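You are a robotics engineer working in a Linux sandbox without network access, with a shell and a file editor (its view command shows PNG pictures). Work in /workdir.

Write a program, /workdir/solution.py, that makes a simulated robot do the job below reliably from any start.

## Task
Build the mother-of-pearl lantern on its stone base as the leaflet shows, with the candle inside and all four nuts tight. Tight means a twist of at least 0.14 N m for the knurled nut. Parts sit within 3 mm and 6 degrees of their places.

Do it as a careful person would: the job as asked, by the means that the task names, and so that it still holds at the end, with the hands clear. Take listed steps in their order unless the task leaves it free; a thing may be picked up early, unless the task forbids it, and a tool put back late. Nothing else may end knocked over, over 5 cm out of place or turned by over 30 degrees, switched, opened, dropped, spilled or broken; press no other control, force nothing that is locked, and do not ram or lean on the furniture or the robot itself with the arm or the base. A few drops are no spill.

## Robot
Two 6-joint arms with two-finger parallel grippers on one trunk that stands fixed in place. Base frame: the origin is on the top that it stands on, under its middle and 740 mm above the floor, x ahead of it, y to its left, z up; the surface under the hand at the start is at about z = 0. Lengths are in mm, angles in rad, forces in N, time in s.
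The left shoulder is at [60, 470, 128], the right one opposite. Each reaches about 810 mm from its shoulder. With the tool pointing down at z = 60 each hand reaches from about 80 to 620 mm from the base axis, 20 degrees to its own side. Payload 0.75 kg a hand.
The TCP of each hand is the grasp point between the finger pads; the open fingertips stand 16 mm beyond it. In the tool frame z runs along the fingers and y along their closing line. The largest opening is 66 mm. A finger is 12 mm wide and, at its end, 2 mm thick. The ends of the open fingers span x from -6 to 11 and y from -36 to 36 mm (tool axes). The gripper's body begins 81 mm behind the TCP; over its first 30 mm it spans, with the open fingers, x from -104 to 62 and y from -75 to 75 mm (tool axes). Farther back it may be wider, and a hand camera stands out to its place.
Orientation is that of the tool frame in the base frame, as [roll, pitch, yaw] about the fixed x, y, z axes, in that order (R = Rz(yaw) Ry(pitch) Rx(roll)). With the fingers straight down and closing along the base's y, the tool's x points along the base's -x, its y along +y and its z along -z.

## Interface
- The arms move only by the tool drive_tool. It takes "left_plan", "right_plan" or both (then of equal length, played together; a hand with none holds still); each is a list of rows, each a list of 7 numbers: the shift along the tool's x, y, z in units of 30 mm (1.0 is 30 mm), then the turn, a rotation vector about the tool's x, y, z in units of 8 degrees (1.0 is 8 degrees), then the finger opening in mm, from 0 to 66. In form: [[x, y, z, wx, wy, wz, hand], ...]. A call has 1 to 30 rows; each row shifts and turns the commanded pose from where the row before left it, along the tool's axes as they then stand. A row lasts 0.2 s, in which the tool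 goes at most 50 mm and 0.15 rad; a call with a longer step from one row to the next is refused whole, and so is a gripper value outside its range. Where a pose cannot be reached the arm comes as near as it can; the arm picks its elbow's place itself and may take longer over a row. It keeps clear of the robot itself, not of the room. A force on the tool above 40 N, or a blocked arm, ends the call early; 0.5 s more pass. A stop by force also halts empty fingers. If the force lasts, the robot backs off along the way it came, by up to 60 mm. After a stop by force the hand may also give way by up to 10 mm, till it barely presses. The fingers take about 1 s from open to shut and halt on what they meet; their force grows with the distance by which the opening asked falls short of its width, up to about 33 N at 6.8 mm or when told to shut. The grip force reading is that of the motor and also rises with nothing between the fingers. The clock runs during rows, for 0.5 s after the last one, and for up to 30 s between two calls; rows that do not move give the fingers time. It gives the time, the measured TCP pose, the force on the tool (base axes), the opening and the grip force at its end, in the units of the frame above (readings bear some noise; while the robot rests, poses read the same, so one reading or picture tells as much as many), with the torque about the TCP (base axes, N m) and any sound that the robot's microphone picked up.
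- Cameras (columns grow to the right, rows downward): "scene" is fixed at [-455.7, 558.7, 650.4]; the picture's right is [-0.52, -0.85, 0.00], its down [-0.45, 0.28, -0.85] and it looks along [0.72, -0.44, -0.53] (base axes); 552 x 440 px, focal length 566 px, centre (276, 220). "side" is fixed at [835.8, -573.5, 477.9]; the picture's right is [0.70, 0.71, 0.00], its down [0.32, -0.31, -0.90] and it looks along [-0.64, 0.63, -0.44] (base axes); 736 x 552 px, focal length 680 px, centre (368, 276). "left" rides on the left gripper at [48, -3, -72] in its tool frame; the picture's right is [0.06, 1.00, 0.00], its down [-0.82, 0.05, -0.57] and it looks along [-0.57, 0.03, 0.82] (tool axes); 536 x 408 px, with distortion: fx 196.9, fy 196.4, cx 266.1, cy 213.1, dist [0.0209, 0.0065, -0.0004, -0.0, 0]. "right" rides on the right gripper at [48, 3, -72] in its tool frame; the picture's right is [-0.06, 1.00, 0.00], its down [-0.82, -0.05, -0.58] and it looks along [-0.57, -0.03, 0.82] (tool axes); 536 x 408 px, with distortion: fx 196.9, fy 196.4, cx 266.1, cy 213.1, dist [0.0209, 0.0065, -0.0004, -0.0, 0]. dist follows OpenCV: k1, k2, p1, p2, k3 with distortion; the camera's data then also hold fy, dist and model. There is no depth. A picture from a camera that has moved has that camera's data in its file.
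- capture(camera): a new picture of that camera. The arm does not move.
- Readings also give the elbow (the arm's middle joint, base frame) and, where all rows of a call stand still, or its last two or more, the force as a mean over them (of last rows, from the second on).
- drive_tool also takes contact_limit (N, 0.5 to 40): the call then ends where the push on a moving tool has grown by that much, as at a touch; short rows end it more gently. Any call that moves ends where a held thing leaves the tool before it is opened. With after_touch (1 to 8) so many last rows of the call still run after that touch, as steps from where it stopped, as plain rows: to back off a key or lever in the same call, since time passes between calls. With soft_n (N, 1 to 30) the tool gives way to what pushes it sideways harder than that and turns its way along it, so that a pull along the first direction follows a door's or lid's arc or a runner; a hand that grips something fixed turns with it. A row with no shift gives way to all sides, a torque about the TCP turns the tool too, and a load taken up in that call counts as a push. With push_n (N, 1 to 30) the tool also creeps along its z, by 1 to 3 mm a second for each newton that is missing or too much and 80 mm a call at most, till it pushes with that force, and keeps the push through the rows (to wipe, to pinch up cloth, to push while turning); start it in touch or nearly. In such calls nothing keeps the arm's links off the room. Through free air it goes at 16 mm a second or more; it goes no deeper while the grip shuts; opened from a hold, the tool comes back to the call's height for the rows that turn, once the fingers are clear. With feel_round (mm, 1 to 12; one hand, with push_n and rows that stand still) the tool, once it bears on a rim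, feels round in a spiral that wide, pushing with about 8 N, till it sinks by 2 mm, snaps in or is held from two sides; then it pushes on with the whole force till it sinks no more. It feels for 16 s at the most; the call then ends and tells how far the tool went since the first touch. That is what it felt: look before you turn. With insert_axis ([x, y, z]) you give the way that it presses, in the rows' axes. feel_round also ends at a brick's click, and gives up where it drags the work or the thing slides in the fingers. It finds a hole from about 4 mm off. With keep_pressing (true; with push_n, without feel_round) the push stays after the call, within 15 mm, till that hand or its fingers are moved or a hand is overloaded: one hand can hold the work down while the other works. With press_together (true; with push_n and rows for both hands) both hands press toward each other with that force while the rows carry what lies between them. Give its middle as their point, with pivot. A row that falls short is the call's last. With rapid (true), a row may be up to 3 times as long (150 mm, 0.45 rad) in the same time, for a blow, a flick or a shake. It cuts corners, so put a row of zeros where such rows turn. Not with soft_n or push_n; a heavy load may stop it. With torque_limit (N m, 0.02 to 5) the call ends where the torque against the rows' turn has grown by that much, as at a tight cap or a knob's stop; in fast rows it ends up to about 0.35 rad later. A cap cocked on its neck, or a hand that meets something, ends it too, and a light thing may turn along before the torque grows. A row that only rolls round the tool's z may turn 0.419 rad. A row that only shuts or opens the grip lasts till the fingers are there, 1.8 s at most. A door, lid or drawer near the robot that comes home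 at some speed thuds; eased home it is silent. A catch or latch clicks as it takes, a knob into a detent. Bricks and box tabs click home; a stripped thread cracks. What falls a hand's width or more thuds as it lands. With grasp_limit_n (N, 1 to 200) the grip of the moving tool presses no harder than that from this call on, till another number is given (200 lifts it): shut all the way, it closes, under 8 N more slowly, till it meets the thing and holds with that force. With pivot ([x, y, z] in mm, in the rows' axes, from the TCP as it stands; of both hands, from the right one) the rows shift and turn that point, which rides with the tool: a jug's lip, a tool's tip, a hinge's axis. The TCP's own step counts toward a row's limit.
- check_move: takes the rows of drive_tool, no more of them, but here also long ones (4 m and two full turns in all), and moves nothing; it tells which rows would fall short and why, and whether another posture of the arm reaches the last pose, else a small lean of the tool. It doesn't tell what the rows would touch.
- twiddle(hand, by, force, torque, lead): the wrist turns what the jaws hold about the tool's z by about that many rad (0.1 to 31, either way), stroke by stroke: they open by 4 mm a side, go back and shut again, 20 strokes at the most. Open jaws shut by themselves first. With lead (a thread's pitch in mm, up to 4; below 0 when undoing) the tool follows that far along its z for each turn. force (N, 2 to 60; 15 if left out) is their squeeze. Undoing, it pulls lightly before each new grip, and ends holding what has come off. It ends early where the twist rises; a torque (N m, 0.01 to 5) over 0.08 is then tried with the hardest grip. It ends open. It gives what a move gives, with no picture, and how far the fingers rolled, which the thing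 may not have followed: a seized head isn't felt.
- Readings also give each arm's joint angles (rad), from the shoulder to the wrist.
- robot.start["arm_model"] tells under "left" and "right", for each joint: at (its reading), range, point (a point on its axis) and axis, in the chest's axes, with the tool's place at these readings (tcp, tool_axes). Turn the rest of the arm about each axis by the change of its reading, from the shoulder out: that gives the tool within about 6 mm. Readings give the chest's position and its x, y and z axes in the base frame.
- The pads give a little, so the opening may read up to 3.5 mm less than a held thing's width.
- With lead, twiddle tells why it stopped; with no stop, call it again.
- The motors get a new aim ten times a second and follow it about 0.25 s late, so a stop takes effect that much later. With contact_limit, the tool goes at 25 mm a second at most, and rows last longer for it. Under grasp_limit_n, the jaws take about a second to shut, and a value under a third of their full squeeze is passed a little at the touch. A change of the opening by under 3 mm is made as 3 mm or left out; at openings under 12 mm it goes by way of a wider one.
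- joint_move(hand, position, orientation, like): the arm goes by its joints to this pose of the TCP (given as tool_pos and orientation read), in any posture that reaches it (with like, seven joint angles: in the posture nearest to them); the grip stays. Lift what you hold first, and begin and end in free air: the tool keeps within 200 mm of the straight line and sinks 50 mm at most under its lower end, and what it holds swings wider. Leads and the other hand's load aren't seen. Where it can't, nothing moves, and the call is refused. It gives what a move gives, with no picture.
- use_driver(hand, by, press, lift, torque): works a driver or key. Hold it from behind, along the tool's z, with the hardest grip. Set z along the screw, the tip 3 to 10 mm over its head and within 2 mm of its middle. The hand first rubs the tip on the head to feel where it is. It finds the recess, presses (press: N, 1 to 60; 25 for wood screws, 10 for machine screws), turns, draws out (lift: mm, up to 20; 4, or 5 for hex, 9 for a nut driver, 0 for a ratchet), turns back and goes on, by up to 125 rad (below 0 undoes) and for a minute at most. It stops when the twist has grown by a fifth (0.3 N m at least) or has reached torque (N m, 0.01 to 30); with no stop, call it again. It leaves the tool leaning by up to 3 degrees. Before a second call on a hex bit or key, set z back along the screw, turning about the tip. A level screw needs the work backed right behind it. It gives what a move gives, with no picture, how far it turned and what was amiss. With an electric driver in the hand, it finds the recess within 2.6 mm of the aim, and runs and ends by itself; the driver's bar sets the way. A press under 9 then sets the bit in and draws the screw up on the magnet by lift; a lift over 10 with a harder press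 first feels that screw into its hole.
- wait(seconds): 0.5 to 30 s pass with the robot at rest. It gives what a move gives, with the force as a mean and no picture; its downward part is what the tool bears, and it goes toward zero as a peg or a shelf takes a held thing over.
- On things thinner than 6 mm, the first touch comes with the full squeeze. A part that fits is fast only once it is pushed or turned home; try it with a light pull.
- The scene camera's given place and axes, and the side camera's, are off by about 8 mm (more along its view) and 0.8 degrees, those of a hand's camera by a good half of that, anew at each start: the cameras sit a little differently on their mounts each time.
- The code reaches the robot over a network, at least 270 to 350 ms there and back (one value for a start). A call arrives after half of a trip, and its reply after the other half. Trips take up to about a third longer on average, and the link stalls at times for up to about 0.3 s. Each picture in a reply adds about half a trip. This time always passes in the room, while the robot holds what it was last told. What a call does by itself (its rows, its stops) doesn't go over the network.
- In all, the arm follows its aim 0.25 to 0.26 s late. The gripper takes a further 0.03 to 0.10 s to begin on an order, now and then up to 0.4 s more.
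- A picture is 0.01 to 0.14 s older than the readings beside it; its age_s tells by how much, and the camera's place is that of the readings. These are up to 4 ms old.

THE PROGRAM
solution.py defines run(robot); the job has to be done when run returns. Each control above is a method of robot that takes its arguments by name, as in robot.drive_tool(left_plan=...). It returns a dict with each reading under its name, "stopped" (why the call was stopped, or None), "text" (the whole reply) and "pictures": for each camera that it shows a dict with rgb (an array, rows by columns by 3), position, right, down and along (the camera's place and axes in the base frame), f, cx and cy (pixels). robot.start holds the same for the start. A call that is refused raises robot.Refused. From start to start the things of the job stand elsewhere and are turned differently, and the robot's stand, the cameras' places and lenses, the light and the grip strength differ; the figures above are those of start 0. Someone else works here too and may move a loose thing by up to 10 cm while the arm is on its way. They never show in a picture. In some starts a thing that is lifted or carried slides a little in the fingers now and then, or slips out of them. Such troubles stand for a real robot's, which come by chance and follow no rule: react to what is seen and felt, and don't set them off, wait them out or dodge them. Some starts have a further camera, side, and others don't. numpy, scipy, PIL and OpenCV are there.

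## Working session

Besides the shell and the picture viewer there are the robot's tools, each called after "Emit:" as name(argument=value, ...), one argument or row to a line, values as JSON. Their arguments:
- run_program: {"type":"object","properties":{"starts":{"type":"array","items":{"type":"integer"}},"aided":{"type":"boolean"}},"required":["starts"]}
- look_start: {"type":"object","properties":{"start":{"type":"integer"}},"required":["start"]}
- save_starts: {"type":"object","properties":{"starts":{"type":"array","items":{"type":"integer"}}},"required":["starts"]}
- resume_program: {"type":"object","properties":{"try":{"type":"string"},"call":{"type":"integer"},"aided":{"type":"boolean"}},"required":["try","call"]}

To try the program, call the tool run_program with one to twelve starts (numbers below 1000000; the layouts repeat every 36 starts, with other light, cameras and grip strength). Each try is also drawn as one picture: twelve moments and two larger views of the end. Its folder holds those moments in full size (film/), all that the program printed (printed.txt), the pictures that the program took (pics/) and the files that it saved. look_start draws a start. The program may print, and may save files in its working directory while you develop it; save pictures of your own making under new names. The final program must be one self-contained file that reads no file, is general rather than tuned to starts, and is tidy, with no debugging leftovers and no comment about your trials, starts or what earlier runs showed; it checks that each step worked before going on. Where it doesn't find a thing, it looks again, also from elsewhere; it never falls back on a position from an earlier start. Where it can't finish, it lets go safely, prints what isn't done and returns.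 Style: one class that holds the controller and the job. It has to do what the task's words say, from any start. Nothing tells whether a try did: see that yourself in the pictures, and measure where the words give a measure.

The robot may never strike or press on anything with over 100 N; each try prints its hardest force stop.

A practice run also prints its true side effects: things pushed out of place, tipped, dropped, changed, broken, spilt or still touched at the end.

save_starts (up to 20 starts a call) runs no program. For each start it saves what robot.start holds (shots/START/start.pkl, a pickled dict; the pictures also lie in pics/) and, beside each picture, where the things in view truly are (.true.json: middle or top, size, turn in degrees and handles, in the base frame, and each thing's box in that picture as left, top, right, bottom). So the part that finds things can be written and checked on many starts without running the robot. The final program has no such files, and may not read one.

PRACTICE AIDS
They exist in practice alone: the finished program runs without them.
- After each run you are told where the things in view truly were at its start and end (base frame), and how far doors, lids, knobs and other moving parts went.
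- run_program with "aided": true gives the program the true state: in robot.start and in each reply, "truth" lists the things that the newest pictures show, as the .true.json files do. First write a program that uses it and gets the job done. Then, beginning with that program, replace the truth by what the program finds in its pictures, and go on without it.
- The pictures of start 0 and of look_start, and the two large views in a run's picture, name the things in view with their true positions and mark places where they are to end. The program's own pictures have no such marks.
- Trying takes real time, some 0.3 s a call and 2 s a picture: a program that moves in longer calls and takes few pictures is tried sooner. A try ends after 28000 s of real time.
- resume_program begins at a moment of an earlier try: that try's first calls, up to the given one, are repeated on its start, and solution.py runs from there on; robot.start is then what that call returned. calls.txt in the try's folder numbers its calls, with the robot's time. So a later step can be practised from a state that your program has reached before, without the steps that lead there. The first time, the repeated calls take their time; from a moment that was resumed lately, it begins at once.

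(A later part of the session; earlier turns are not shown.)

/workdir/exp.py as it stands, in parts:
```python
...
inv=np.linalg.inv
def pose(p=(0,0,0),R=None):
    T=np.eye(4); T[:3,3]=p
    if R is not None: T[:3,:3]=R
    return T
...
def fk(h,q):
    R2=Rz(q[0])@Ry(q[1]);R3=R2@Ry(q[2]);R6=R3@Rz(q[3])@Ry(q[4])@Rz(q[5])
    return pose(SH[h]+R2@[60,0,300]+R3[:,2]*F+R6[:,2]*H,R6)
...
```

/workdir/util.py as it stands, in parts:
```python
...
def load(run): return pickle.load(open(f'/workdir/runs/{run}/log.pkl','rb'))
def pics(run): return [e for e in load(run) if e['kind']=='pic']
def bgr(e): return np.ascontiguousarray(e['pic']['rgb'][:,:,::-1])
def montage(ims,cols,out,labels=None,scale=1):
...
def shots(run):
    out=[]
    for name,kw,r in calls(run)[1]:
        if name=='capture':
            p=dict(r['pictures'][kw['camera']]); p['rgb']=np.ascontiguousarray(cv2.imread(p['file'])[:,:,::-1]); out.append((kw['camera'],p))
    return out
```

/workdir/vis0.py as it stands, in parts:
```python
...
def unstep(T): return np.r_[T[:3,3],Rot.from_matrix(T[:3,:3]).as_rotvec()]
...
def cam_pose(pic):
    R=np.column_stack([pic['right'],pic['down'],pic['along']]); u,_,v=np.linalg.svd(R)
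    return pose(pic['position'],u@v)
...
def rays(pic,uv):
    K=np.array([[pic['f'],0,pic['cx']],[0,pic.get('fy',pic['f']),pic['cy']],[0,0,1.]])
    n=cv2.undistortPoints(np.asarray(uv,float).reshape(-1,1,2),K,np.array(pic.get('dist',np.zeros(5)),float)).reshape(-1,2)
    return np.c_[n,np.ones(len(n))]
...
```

View /workdir/tmp/a.jpg

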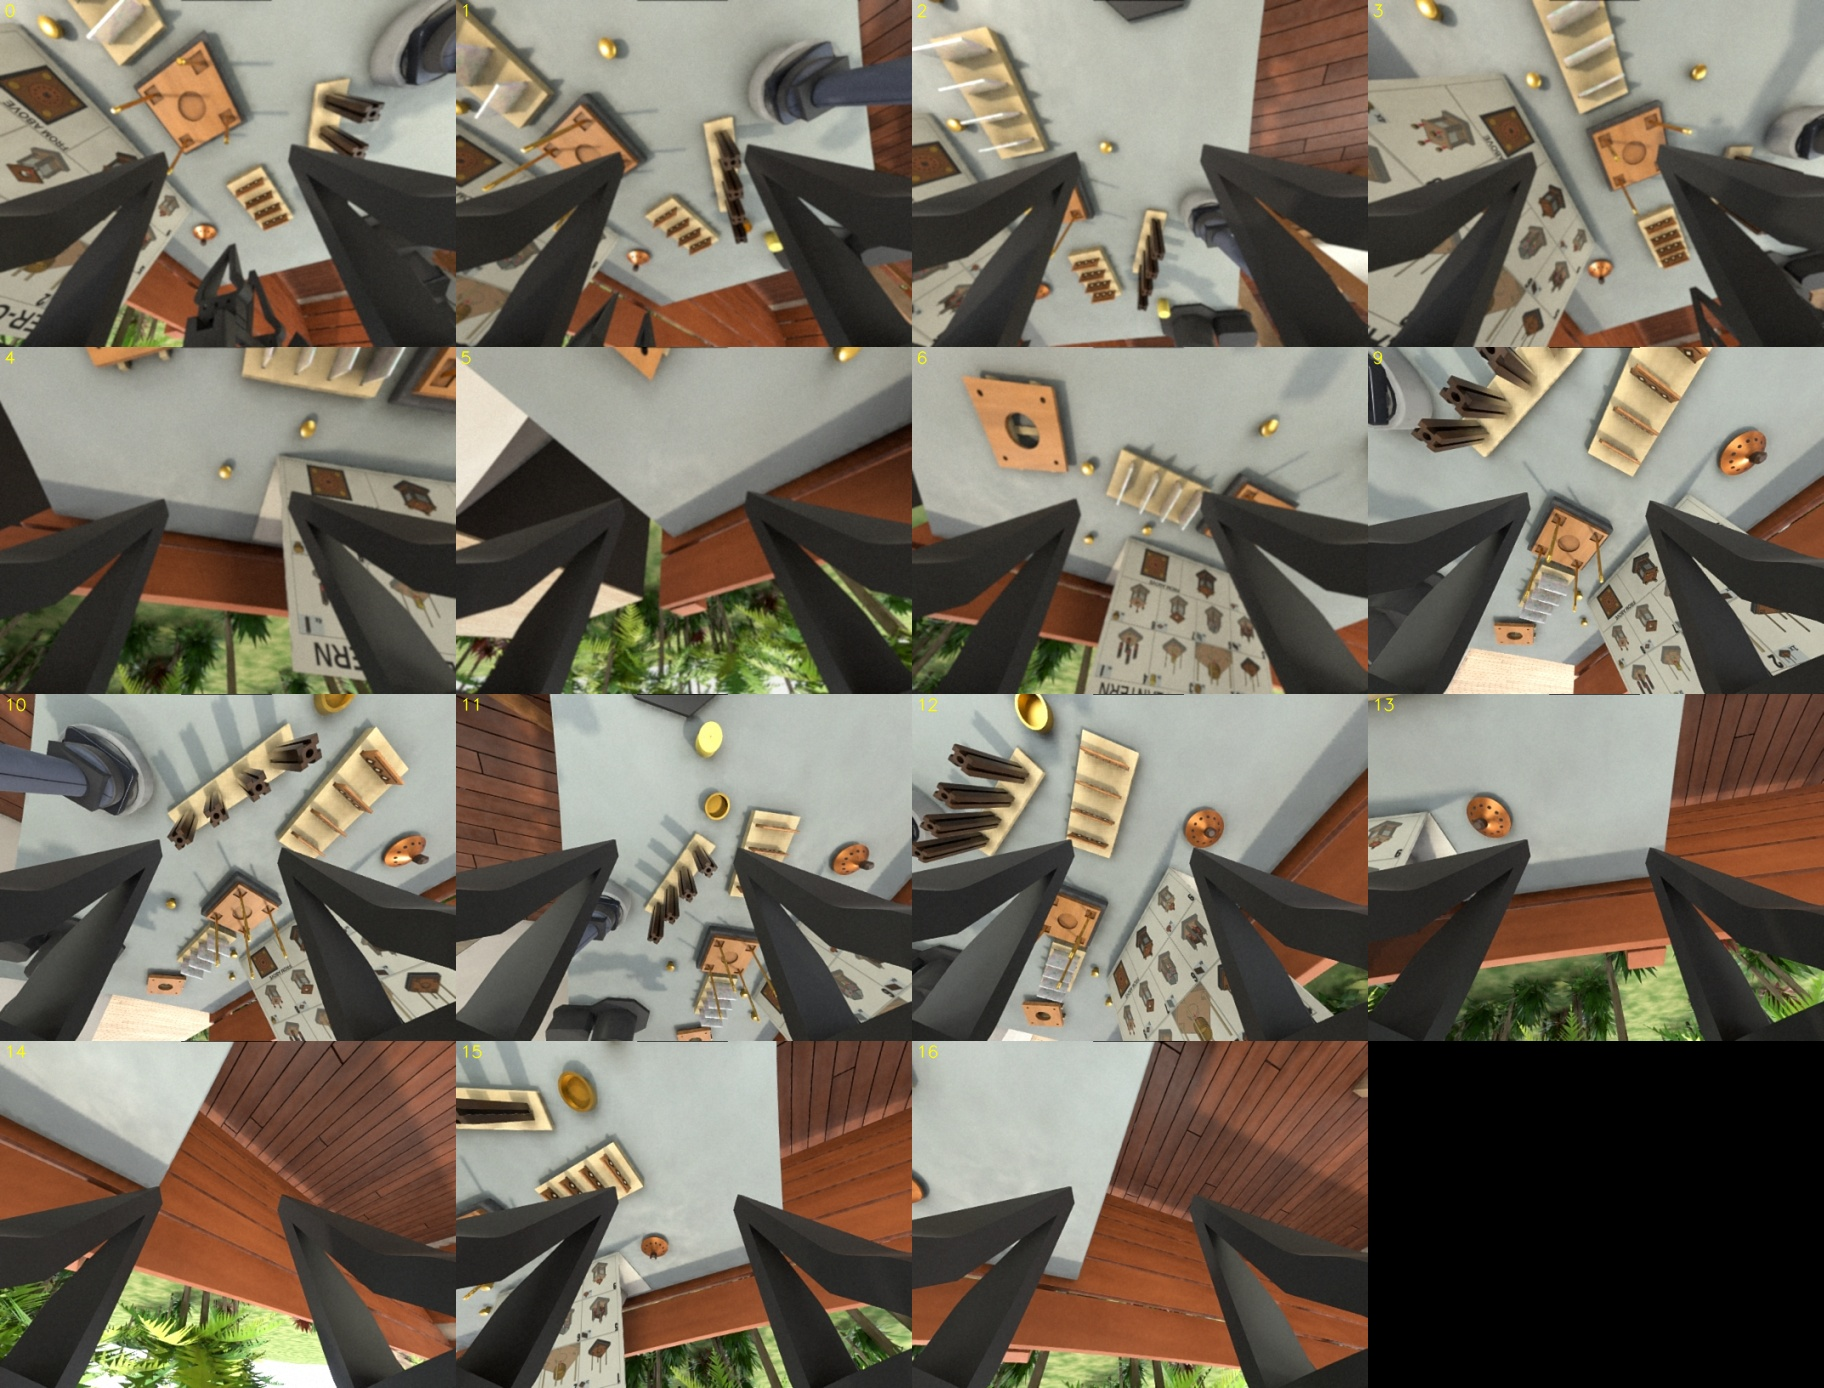

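View /workdir/tmp/b.jpg

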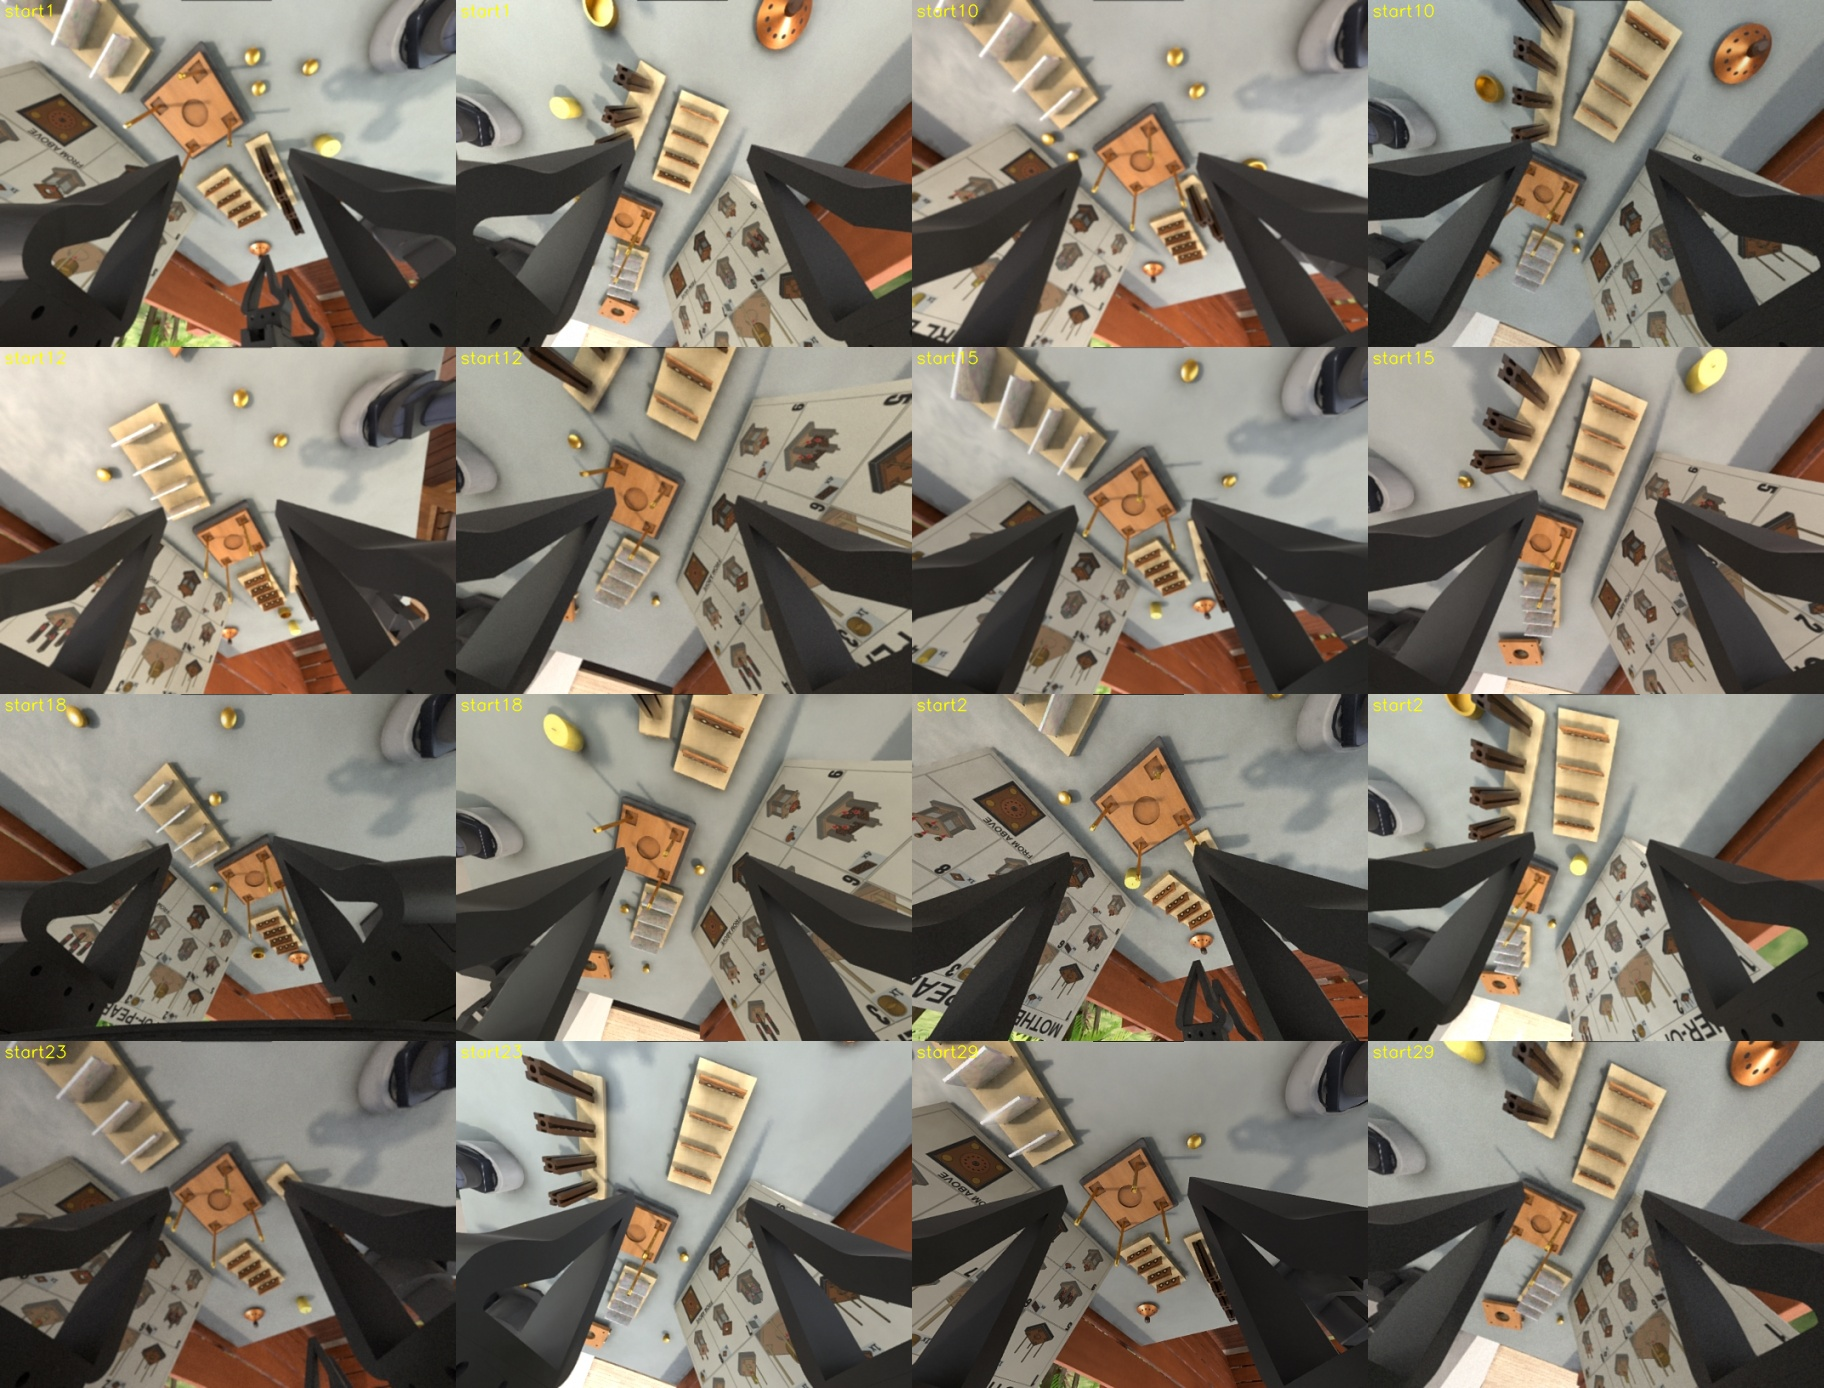

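```bash
cd /workdir && python - <<'E'
from exp import *
from util import *
from vis0 import cam_pose,unstep
np.set_printoptions(suppress=True,linewidth=170,precision=1)
X0={}
for s in (0,1,2,3,7,10,12,15,18,23,29):
    r=pickle.load(open(f'shots/{s}/start.pkl','rb')); o=[]
    for h in('left','right'):
        p=r['pictures'][h]
        T=pose(r[h+'_tool_pos'],Rot.from_euler('xyz',r[h+'_orientation']).as_matrix()); X=inv(T)@cam_pose(p); X0.setdefault(h,X)
        o+=[X[:3,3],np.degrees(unstep(inv(X0[h])@X)[3:]),p['f'],p['cx']]
    print(s,*o)
def tau(q):
    a=q[1];b=q[1]+q[2]; T=fk('left',np.r_[0,q[1:]]); z=T[:3,2]
    e=60*np.cos(a)+300*np.sin(a); f=300*np.sin(b)
    return e,f,z[0]*100
D=[]
for r in sorted(glob.glob('runs/009*')):
    for h,q0,q1,qm in pickle.load(open(r+'/log.pkl','rb')): D.append(np.r_[q1-q0,qm-q1,tau(qm),int(r.split('start')[1]),h=='left'])
D=np.array(D)
for j in range(6):
    m=abs(D[:,j])>0.06; s=np.sign(D[m,j]); A=np.c_[np.ones(m.sum()),s,D[m,12:15]/100,s[:,None]*D[m,12:14]/100]
    if j not in(1,2): A=A[:,[0,1,4]]
    x=np.linalg.lstsq(A,D[m,6+j]*1e3,rcond=None)[0]; e=D[m,6+j]*1e3-A@x; print(j,m.sum(),x,e.std().round(1))
    if j in(1,2): 
        for k in (1,2,3,5,7): print('   ',k,e[D[m,15]==k],s[D[m,15]==k])
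print(D[1:9,[1,2,7,8]]*1000,D[1:9,12:15])
E
```

```text
0 [ 47.1  -3.5 -71.2] [0. 0. 0.] 196.9 266.1 [ 47.6   3.2 -72. ] [-0.  0. -0.] 196.9 266.1
1 [ 48.   -2.4 -70.7] [-0.1  0.1 -0.1] 196.9 266.1 [ 47.4   2.6 -71.9] [ 0.  -0.1 -0.1] 196.9 266.1
2 [ 47.8  -2.3 -71.4] [-0.   0.  -0.1] 196.9 266.1 [ 47.1   2.5 -72.2] [-0. -0.  0.] 196.9 266.1
3 [ 48.1  -3.3 -70.9] [-0.1  0.  -0.1] 196.9 266.1 [ 47.4   2.9 -71.9] [-0.1 -0.1 -0. ] 196.9 266.1
7 [ 47.5  -3.3 -71.2] [-0.   0.1 -0. ] 196.9 266.1 [ 47.3   3.2 -72.1] [ 0. -0.  0.] 196.9 266.1
10 [ 48.3  -2.3 -70.9] [-0.1  0.1 -0. ] 196.9 266.1 [ 47.4   2.6 -72. ] [-0.1  0.   0. ] 196.9 266.1
12 [ 47.5  -3.7 -70.8] [-0.1  0.   0.1] 196.9 266.1 [ 47.3   3.5 -72.2] [-0.  -0.   0.2] 196.9 266.1
15 [ 48.   -3.3 -71. ] [-0.1  0.  -0.2] 196.9 266.1 [ 47.3   3.2 -72.1] [-0.1 -0.1 -0.1] 196.9 266.1
18 [ 46.8  -2.6 -71.1] [-0.  -0.  -0.1] 196.9 266.1 [ 48.    3.1 -72.4] [-0.  -0.2  0. ] 196.9 266.1
23 [ 48.1  -3.2 -70.9] [-0.1 -0.  -0.1] 196.9 266.1 [ 47.2   2.6 -71.8] [-0.1 -0.1 -0. ] 196.9 266.1
29 [ 47.8  -3.2 -70.9] [-0.1  0.1 -0.1] 196.9 266.1 [ 47.4   2.8 -71.6] [ 0. -0.  0.] 196.9 266.1
0 168 [-0.2 -3.3 -1.4] 2.4
1 168 [ 944.2  975.4  -27.3 -310.7    2.3  -37.3 -330.2] 2.7
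    1 [ 3.5  3.6  1.4 -0.8  1.1 -1.6 -0.  -2.9  0.5 -1.4  5.   0.7 -1.7  5.5] [-1. -1.  1. -1. -1. -1.  1. -1. -1.  1. -1. -1. -1.  1.]
    2 [ 0.2 -1.7 -3.4 -3.3 -0.7 -0.  -1.6 -0.6  0.1 -4.7 -1.4 -3.8 -0.4 -0.6] [-1. -1.  1. -1. -1. -1.  1. -1. -1.  1. -1. -1. -1.  1.]
    3 [ 3.8 -3.8 -4.1  0.2 -1.9 -0.2 -2.1  0.6 -0.5  5.2 -0.3  3.2 -4.4  1.3] [-1. -1.  1. -1. -1. -1.  1. -1. -1.  1. -1. -1. -1.  1.]
    5 [ 1.1  1.  -1.3  1.5  1.8  2.2  1.6  0.4  0.9 -2.5  2.8 -0.6  4.4 -3.4] [-1. -1.  1. -1. -1. -1.  1. -1. -1.  1. -1. -1. -1.  1.]
    7 [ 1.8 -0.2 -0.2  3.5  1.7  2.5 -0.5  3.8 -1.3 -0.5 -3.9  2.6 -0.6  4.6] [-1. -1.  1. -1. -1. -1.  1. -1. -1.  1. -1. -1. -1.  1.]
2 192 [-2553.2  2574.6    89.5   854.      2.    -90.6  -861.5] 3.5
    1 [-7.4 -1.  -1.9  0.7  4.1  0.5  3.  -0.4  2.9  0.7  1.7 -8.8 -4.5  0.8 -1.7 -6.3] [ 1.  1. -1.  1.  1.  1.  1. -1.  1.  1. -1.  1.  1.  1.  1. -1.]
    2 [-3.   0.3  4.1  1.5 -0.2  0.4 -1.5  2.6  0.2 -2.6  5.8  4.2  4.9  1.4 -2.4  1.9] [ 1.  1. -1.  1.  1.  1.  1. -1.  1.  1. -1.  1.  1.  1.  1. -1.]
    3 [-7.3  3.7  4.9 -1.1  3.2  0.9  3.5  2.9 -2.5  2.4 -6.3 -0.8 -4.8  2.2  2.3 -5.4] [ 1.  1. -1.  1.  1.  1.  1. -1.  1.  1. -1.  1.  1.  1.  1. -1.]
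    5 [ 3.5  1.5  1.8  2.4  0.3  1.4 -3.8 -3.1  2.  -2.3  3.  -5.2  3.3 -3.6 -0.4  4.4] [ 1.  1. -1.  1.  1.  1.  1. -1.  1.  1. -1.  1.  1.  1.  1. -1.]
    7 [-2.9 -1.9  0.1 -4.5  0.8 -2.1  1.8  0.3 -7.1 -5.4  0.5  3.2 -7.  -1.5 -0.5 -1.5] [ 1.  1. -1.  1.  1.  1.  1. -1.  1.  1. -1.  1.  1.  1.  1. -1.]
3 0 [0. 0. 0.] nan
4 168 [ 0.9 -3.8  6.4] 3.4
5 144 [-0.4 -3.6 -1.3] 3.3
[[-178.9  325.8   42.    -9.8]
 [-384.   386.5   29.7   -2.3]
 [ 742.7 -993.2    1.5   20.8]
 [-179.8  280.9   41.    -1.7]
 [-297.7  568.4   36.9    2.5]
 [-376.   233.5   21.1   -0. ]
 [ -11.3  110.2   23.5    2.3]
 [ 163.4 -150.    -1.7   14.1]] [[115.2 298.   -4. ]
 [ -3.1 298.  -19.6]
 [198.1 279.4 -18.7]
 [163.5 290.4  -4.7]
 [ 79.3 300.   21.9]
 [-39.5 296.9  -1.8]
 [-42.2 299.8  -2.3]
 [ -0.1 299.8  -1.2]]
numpy/_core/_methods.py:222: RuntimeWarning: Degrees of freedom <= 0 for slice
  ret = _var(a, axis=axis, dtype=dtype, out=out, ddof=ddof,
numpy/_core/_methods.py:180: RuntimeWarning: invalid value encountered in divide
  arrmean = um.true_divide(arrmean, div, out=arrmean,
numpy/_core/_methods.py:214: RuntimeWarning: invalid value encountered in scalar divide
  ret = ret.dtype.type(ret / rcount)
```

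```bash
cd /workdir && cat > tmp/col.py <<'E'
import sys; sys.path.insert(0,'/workdir')
from util import *
from vis0 import *
H=[]
for r in sorted(glob.glob('runs/009*')):
    S=shots(r[5:]); 
    for grp in ((0,1,2,6),(9,10,11,15)):
        h=np.zeros((150,120)); h2=np.zeros((150,120)); W=[]
        for k in grp:
            c,p=S[k]; im=cv2.GaussianBlur(p['rgb'].astype(np.float32),(0,0),0.7)+8
            v,u=np.mgrid[:408,:536]; T=cam_pose(p); D=rays(p,np.c_[u.ravel(),v.ravel()])@T[:3,:3].T
            X=T[:3,3]-D*(T[2,3]/np.minimum(D[:,2:],-1e-3)); m=(X[:,0]>60)&(X[:,0]<420)&(abs(X[:,1])<440)&(v.ravel()<180)
            L=np.log(im.reshape(-1,3)[m]); f=np.c_[L[:,0]-L[:,1],L[:,1]-L[:,2],L[:,1]]
            g=(abs(f[:,0])<.15)&(abs(f[:,1])<.15)&(f[:,2]>4.3); w=np.median(f[g],0); W.append(w); f-=w
            h+=np.histogram2d(f[:,1],f[:,0],(150,120),[[-.2,2.3],[-.3,1.0]])[0]
            h2+=np.histogram2d(f[:,1]+f[:,0],f[:,2],(150,120),[[-.2,2.3],[-2,.8]])[0]
        print(r[9:],np.round(W,2).tolist())
        H+=[cv2.applyColorMap(np.clip(np.log1p(x)*40,0,255).astype(np.uint8),cv2.COLORMAP_INFERNO) for x in (h,h2)]
montage(H[:32],8,'tmp/a.png',scale=1.6)
E
python tmp/col.py | head -12
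```

```text
start1 [[-0.009999999776482582, 0.05000000074505806, 5.28000020980835], [-0.009999999776482582, 0.05000000074505806, 5.25], [-0.0, 0.03999999910593033, 5.349999904632568], [-0.009999999776482582, 0.03999999910593033, 5.28000020980835]]
start1 [[-0.009999999776482582, 0.05999999865889549, 5.340000152587891], [-0.009999999776482582, 0.05000000074505806, 5.349999904632568], [-0.009999999776482582, 0.05000000074505806, 5.429999828338623], [-0.009999999776482582, 0.05000000074505806, 5.380000114440918]]
start10 [[0.009999999776482582, 0.05000000074505806, 5.25], [0.019999999552965164, 0.05000000074505806, 5.21999979019165], [0.029999999329447746, 0.05000000074505806, 5.260000228881836], [0.009999999776482582, 0.03999999910593033, 5.21999979019165]]
start10 [[-0.03999999910593033, 0.029999999329447746, 5.179999828338623], [-0.03999999910593033, 0.019999999552965164, 5.119999885559082], [-0.03999999910593033, 0.019999999552965164, 5.139999866485596], [-0.03999999910593033, 0.019999999552965164, 5.239999771118164]]
start12 [[0.019999999552965164, 0.05999999865889549, 5.320000171661377], [0.019999999552965164, 0.07000000029802322, 5.21999979019165], [0.029999999329447746, 0.07000000029802322, 5.260000228881836], [0.019999999552965164, 0.05999999865889549, 5.230000019073486]]
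start12 [[0.0, 0.07000000029802322, 5.159999847412109], [0.009999999776482582, 0.07000000029802322, 5.130000114440918], [0.0, 0.07000000029802322, 5.119999885559082], [0.0, 0.07000000029802322, 5.130000114440918]]
start15 [[-0.009999999776482582, 0.03999999910593033, 5.210000038146973], [0.0, 0.03999999910593033, 5.230000019073486], [0.0, 0.03999999910593033, 5.230000019073486], [-0.009999999776482582, 0.03999999910593033, 5.309999942779541]]
start15 [[0.019999999552965164, 0.05999999865889549, 5.179999828338623], [0.019999999552965164, 0.05000000074505806, 5.260000228881836], [0.019999999552965164, 0.05000000074505806, 5.260000228881836], [0.019999999552965164, 0.05000000074505806, 5.139999866485596]]
start18 [[-0.009999999776482582, 0.05000000074505806, 5.130000114440918], [0.0, 0.05000000074505806, 5.150000095367432], [0.009999999776482582, 0.05000000074505806, 5.260000228881836], [-0.009999999776482582, 0.05000000074505806, 5.159999847412109]]
start18 [[0.0, 0.07000000029802322, 5.260000228881836], [0.009999999776482582, 0.07999999821186066, 5.239999771118164], [0.0, 0.07999999821186066, 5.199999809265137], [0.0, 0.07999999821186066, 5.159999847412109]]
start2 [[0.0, 0.05999999865889549, 5.110000133514404], [0.009999999776482582, 0.05999999865889549, 5.199999809265137], [0.009999999776482582, 0.05999999865889549, 5.21999979019165], [-0.0, 0.05000000074505806, 5.260000228881836]]
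start2 [[-0.009999999776482582, 0.05000000074505806, 5.25], [-0.009999999776482582, 0.05000000074505806, 5.230000019073486], [-0.009999999776482582, 0.05000000074505806, 5.25], [-0.019999999552965164, 0.05000000074505806, 5.349999904632568]]
```

View /workdir/tmp/a.png

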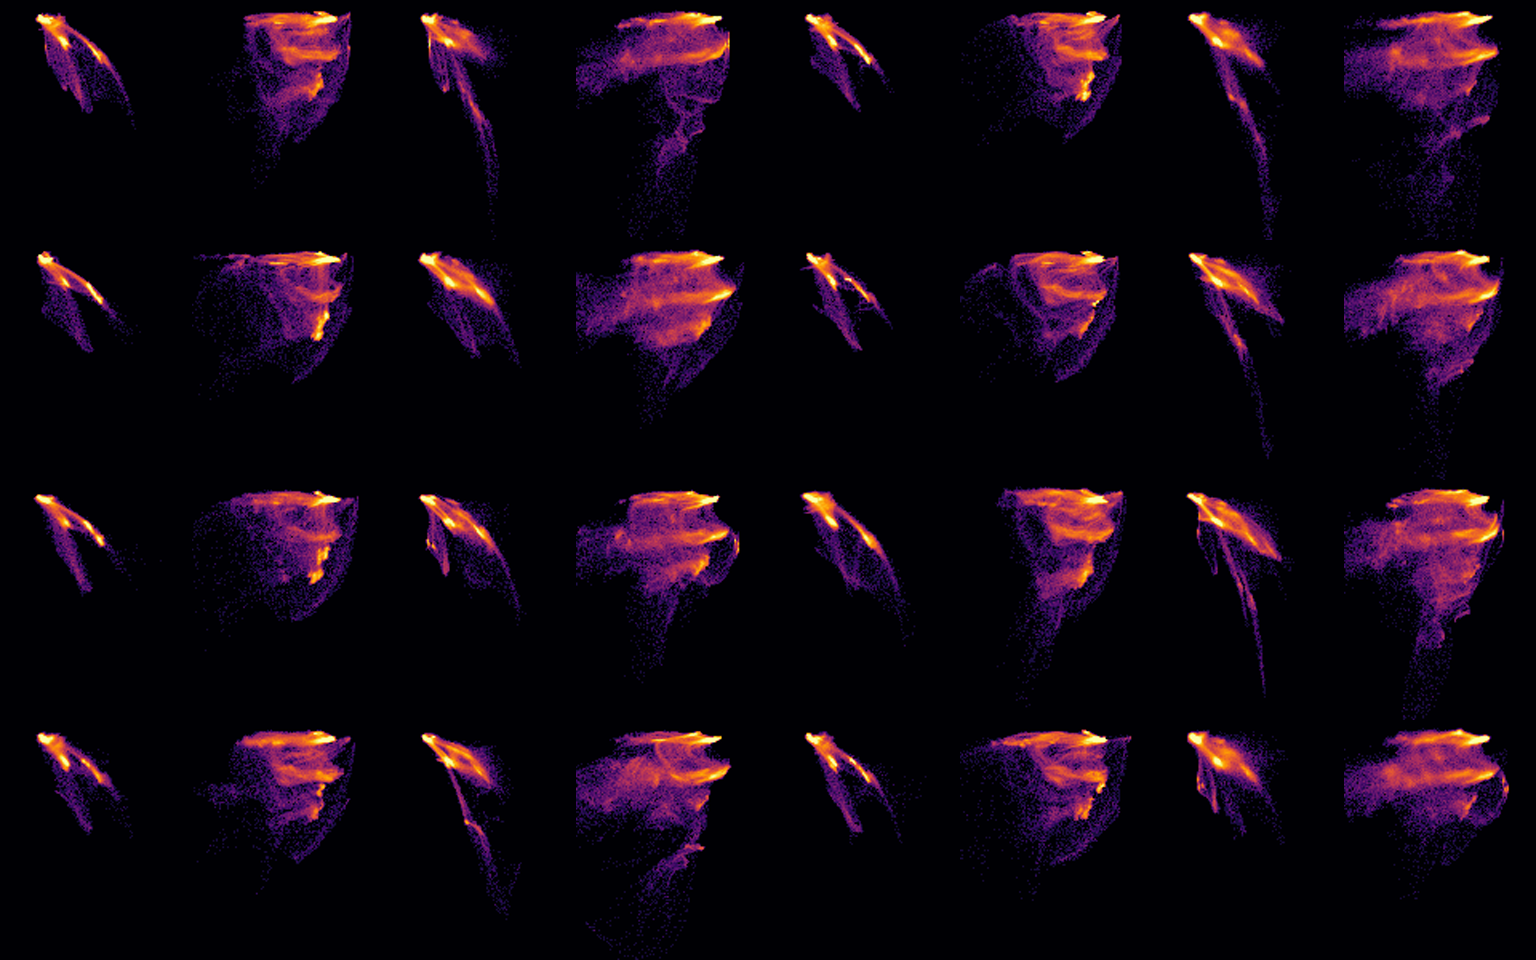

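```bash
cd /workdir && python -c "
from util import *
P=pics('004_start0')
g=lambda im:(255*(im/255.)**0.55).astype(np.uint8)
ims=[g(bgr(P[i])[150:,:]) for i in (27,3,5)]+[g(shots('009_start18')[7][1]['rgb'][150:,:,::-1])]
montage(ims,2,'tmp/a.jpg',scale=1.7)
"; cat carve.py | head -30; python kin0.py | grep he
```

```text
from kin0 import *
M=pickle.load(open('shots/0/start.pkl','rb'))['arm_model']
r_=np.radians
X={'left':np.r_[-3.3,-1.5,3,r_([0.37,.19,.15]),r_([0.27,-0.11,0.23,1.09,0.26,0.87]),r_([0.14,-1.44,-0.67,-0.41,0.07]),0.9,4.2,0.6,r_([-0.13,0.11,-0.07])],
'right':np.r_[4.2,-1,3.8,r_([.21,.35,.08]),r_([0.19,-0.4,0.42,-1.59,-0.89,-3.62]),r_([0.29,-0.39,3.98,-4.52,0]),-8.4,3.6,-2.3,r_([0.02,0.04,-0.16])]}
def corr(r,h):
    x=X[h]; Tr=tool(r,h); _,ax,pt=fk(M[h],r[h+'_joint angles'])
    m=[(pt[2],1.0),((pt[2]+pt[4])/2,0.6),(pt[4],0.3),(Tr[:3,3]-110*Tr[:3,2],0.7)]
    tau=[sum(w*np.cross(c-pt[j],[0,0,-1])@ax[j] for c,w in m[k:])/1000 for j,k in((1,0),(2,1),(3,2),(4,3),(5,3))]
    dq=x[6:12]+np.r_[0,x[12:17]*tau]; T=np.eye(4)
    for j in range(6): R=turn(ax[j]*dq[j]); T=T@pose(pt[j]-R@pt[j],R)
    return step(x[17:23])@T
P=pics('006_start0')
ims=[]
for i in (12,15,18,1,4,7):
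    e=P[i]; Tc=corr(e['r'],'right')@cam_pose(e['pic'])@step(X['right'][:6]); Tl=corr(e['r'],'left')@tool(e['r'],'left')
    eye=apply(inv(Tl),Tc[:3,3]); side=abs(eye[1])>abs(eye[0]); print(i,eye.round())
    a=np.arange(-110,90,.33);z=np.arange(30,-130,-.33); A,Z=np.meshgrid(a,z)
    w=e['r']['left_opening']
    pts=np.stack([A,A*0+np.sign(eye[1])*(w/2+5),Z],-1) if side else np.stack([A*0+np.sign(eye[0])*15,A+10,Z],-1)
    uv=project(e['pic'],apply(inv(Tc)@Tl,pts)).astype(np.float32)
    im=cv2.remap(bgr(e),uv[...,0],uv[...,1],cv2.INTER_CUBIC); im=(255*(im/255.)**.6).astype(np.uint8)
    for k in range(-100,100,20):
        u=int((k-(0 if side else 10)+110)/.33); cv2.line(im,(u,0),(u,999),(0,255,0) if k else (0,0,255),1); cv2.putText(im,str(k),(u,12),0,.4,(255,0,0),1)
        v=int((30-k)/.33); cv2.line(im,(0,v),(999,v),(0,255,0) if k else (0,0,255),1); cv2.putText(im,str(k),(0,v),0,.4,(255,0,0),1)
    ims.append(im)
montage(ims,3,'tmp/a.jpg')
left he [-3.3 -1.5  3. ] [0.37 0.19 0.15] off [ 0.27 -0.11  0.23  1.09  0.26  0.87] comp [ 0.14 -1.44 -0.67 -0.41  0.07] [0.9 4.2 0.6] [-0.13  0.11 -0.07]
right he [ 4.2 -1.   3.8] [0.21 0.35 0.08] off [ 0.19 -0.4   0.42 -1.59 -0.89 -3.62] comp [ 0.29 -0.39  3.98 -4.52  0.  ] [-8.4  3.6 -2.3] [ 0.02  0.04 -0.16]
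```

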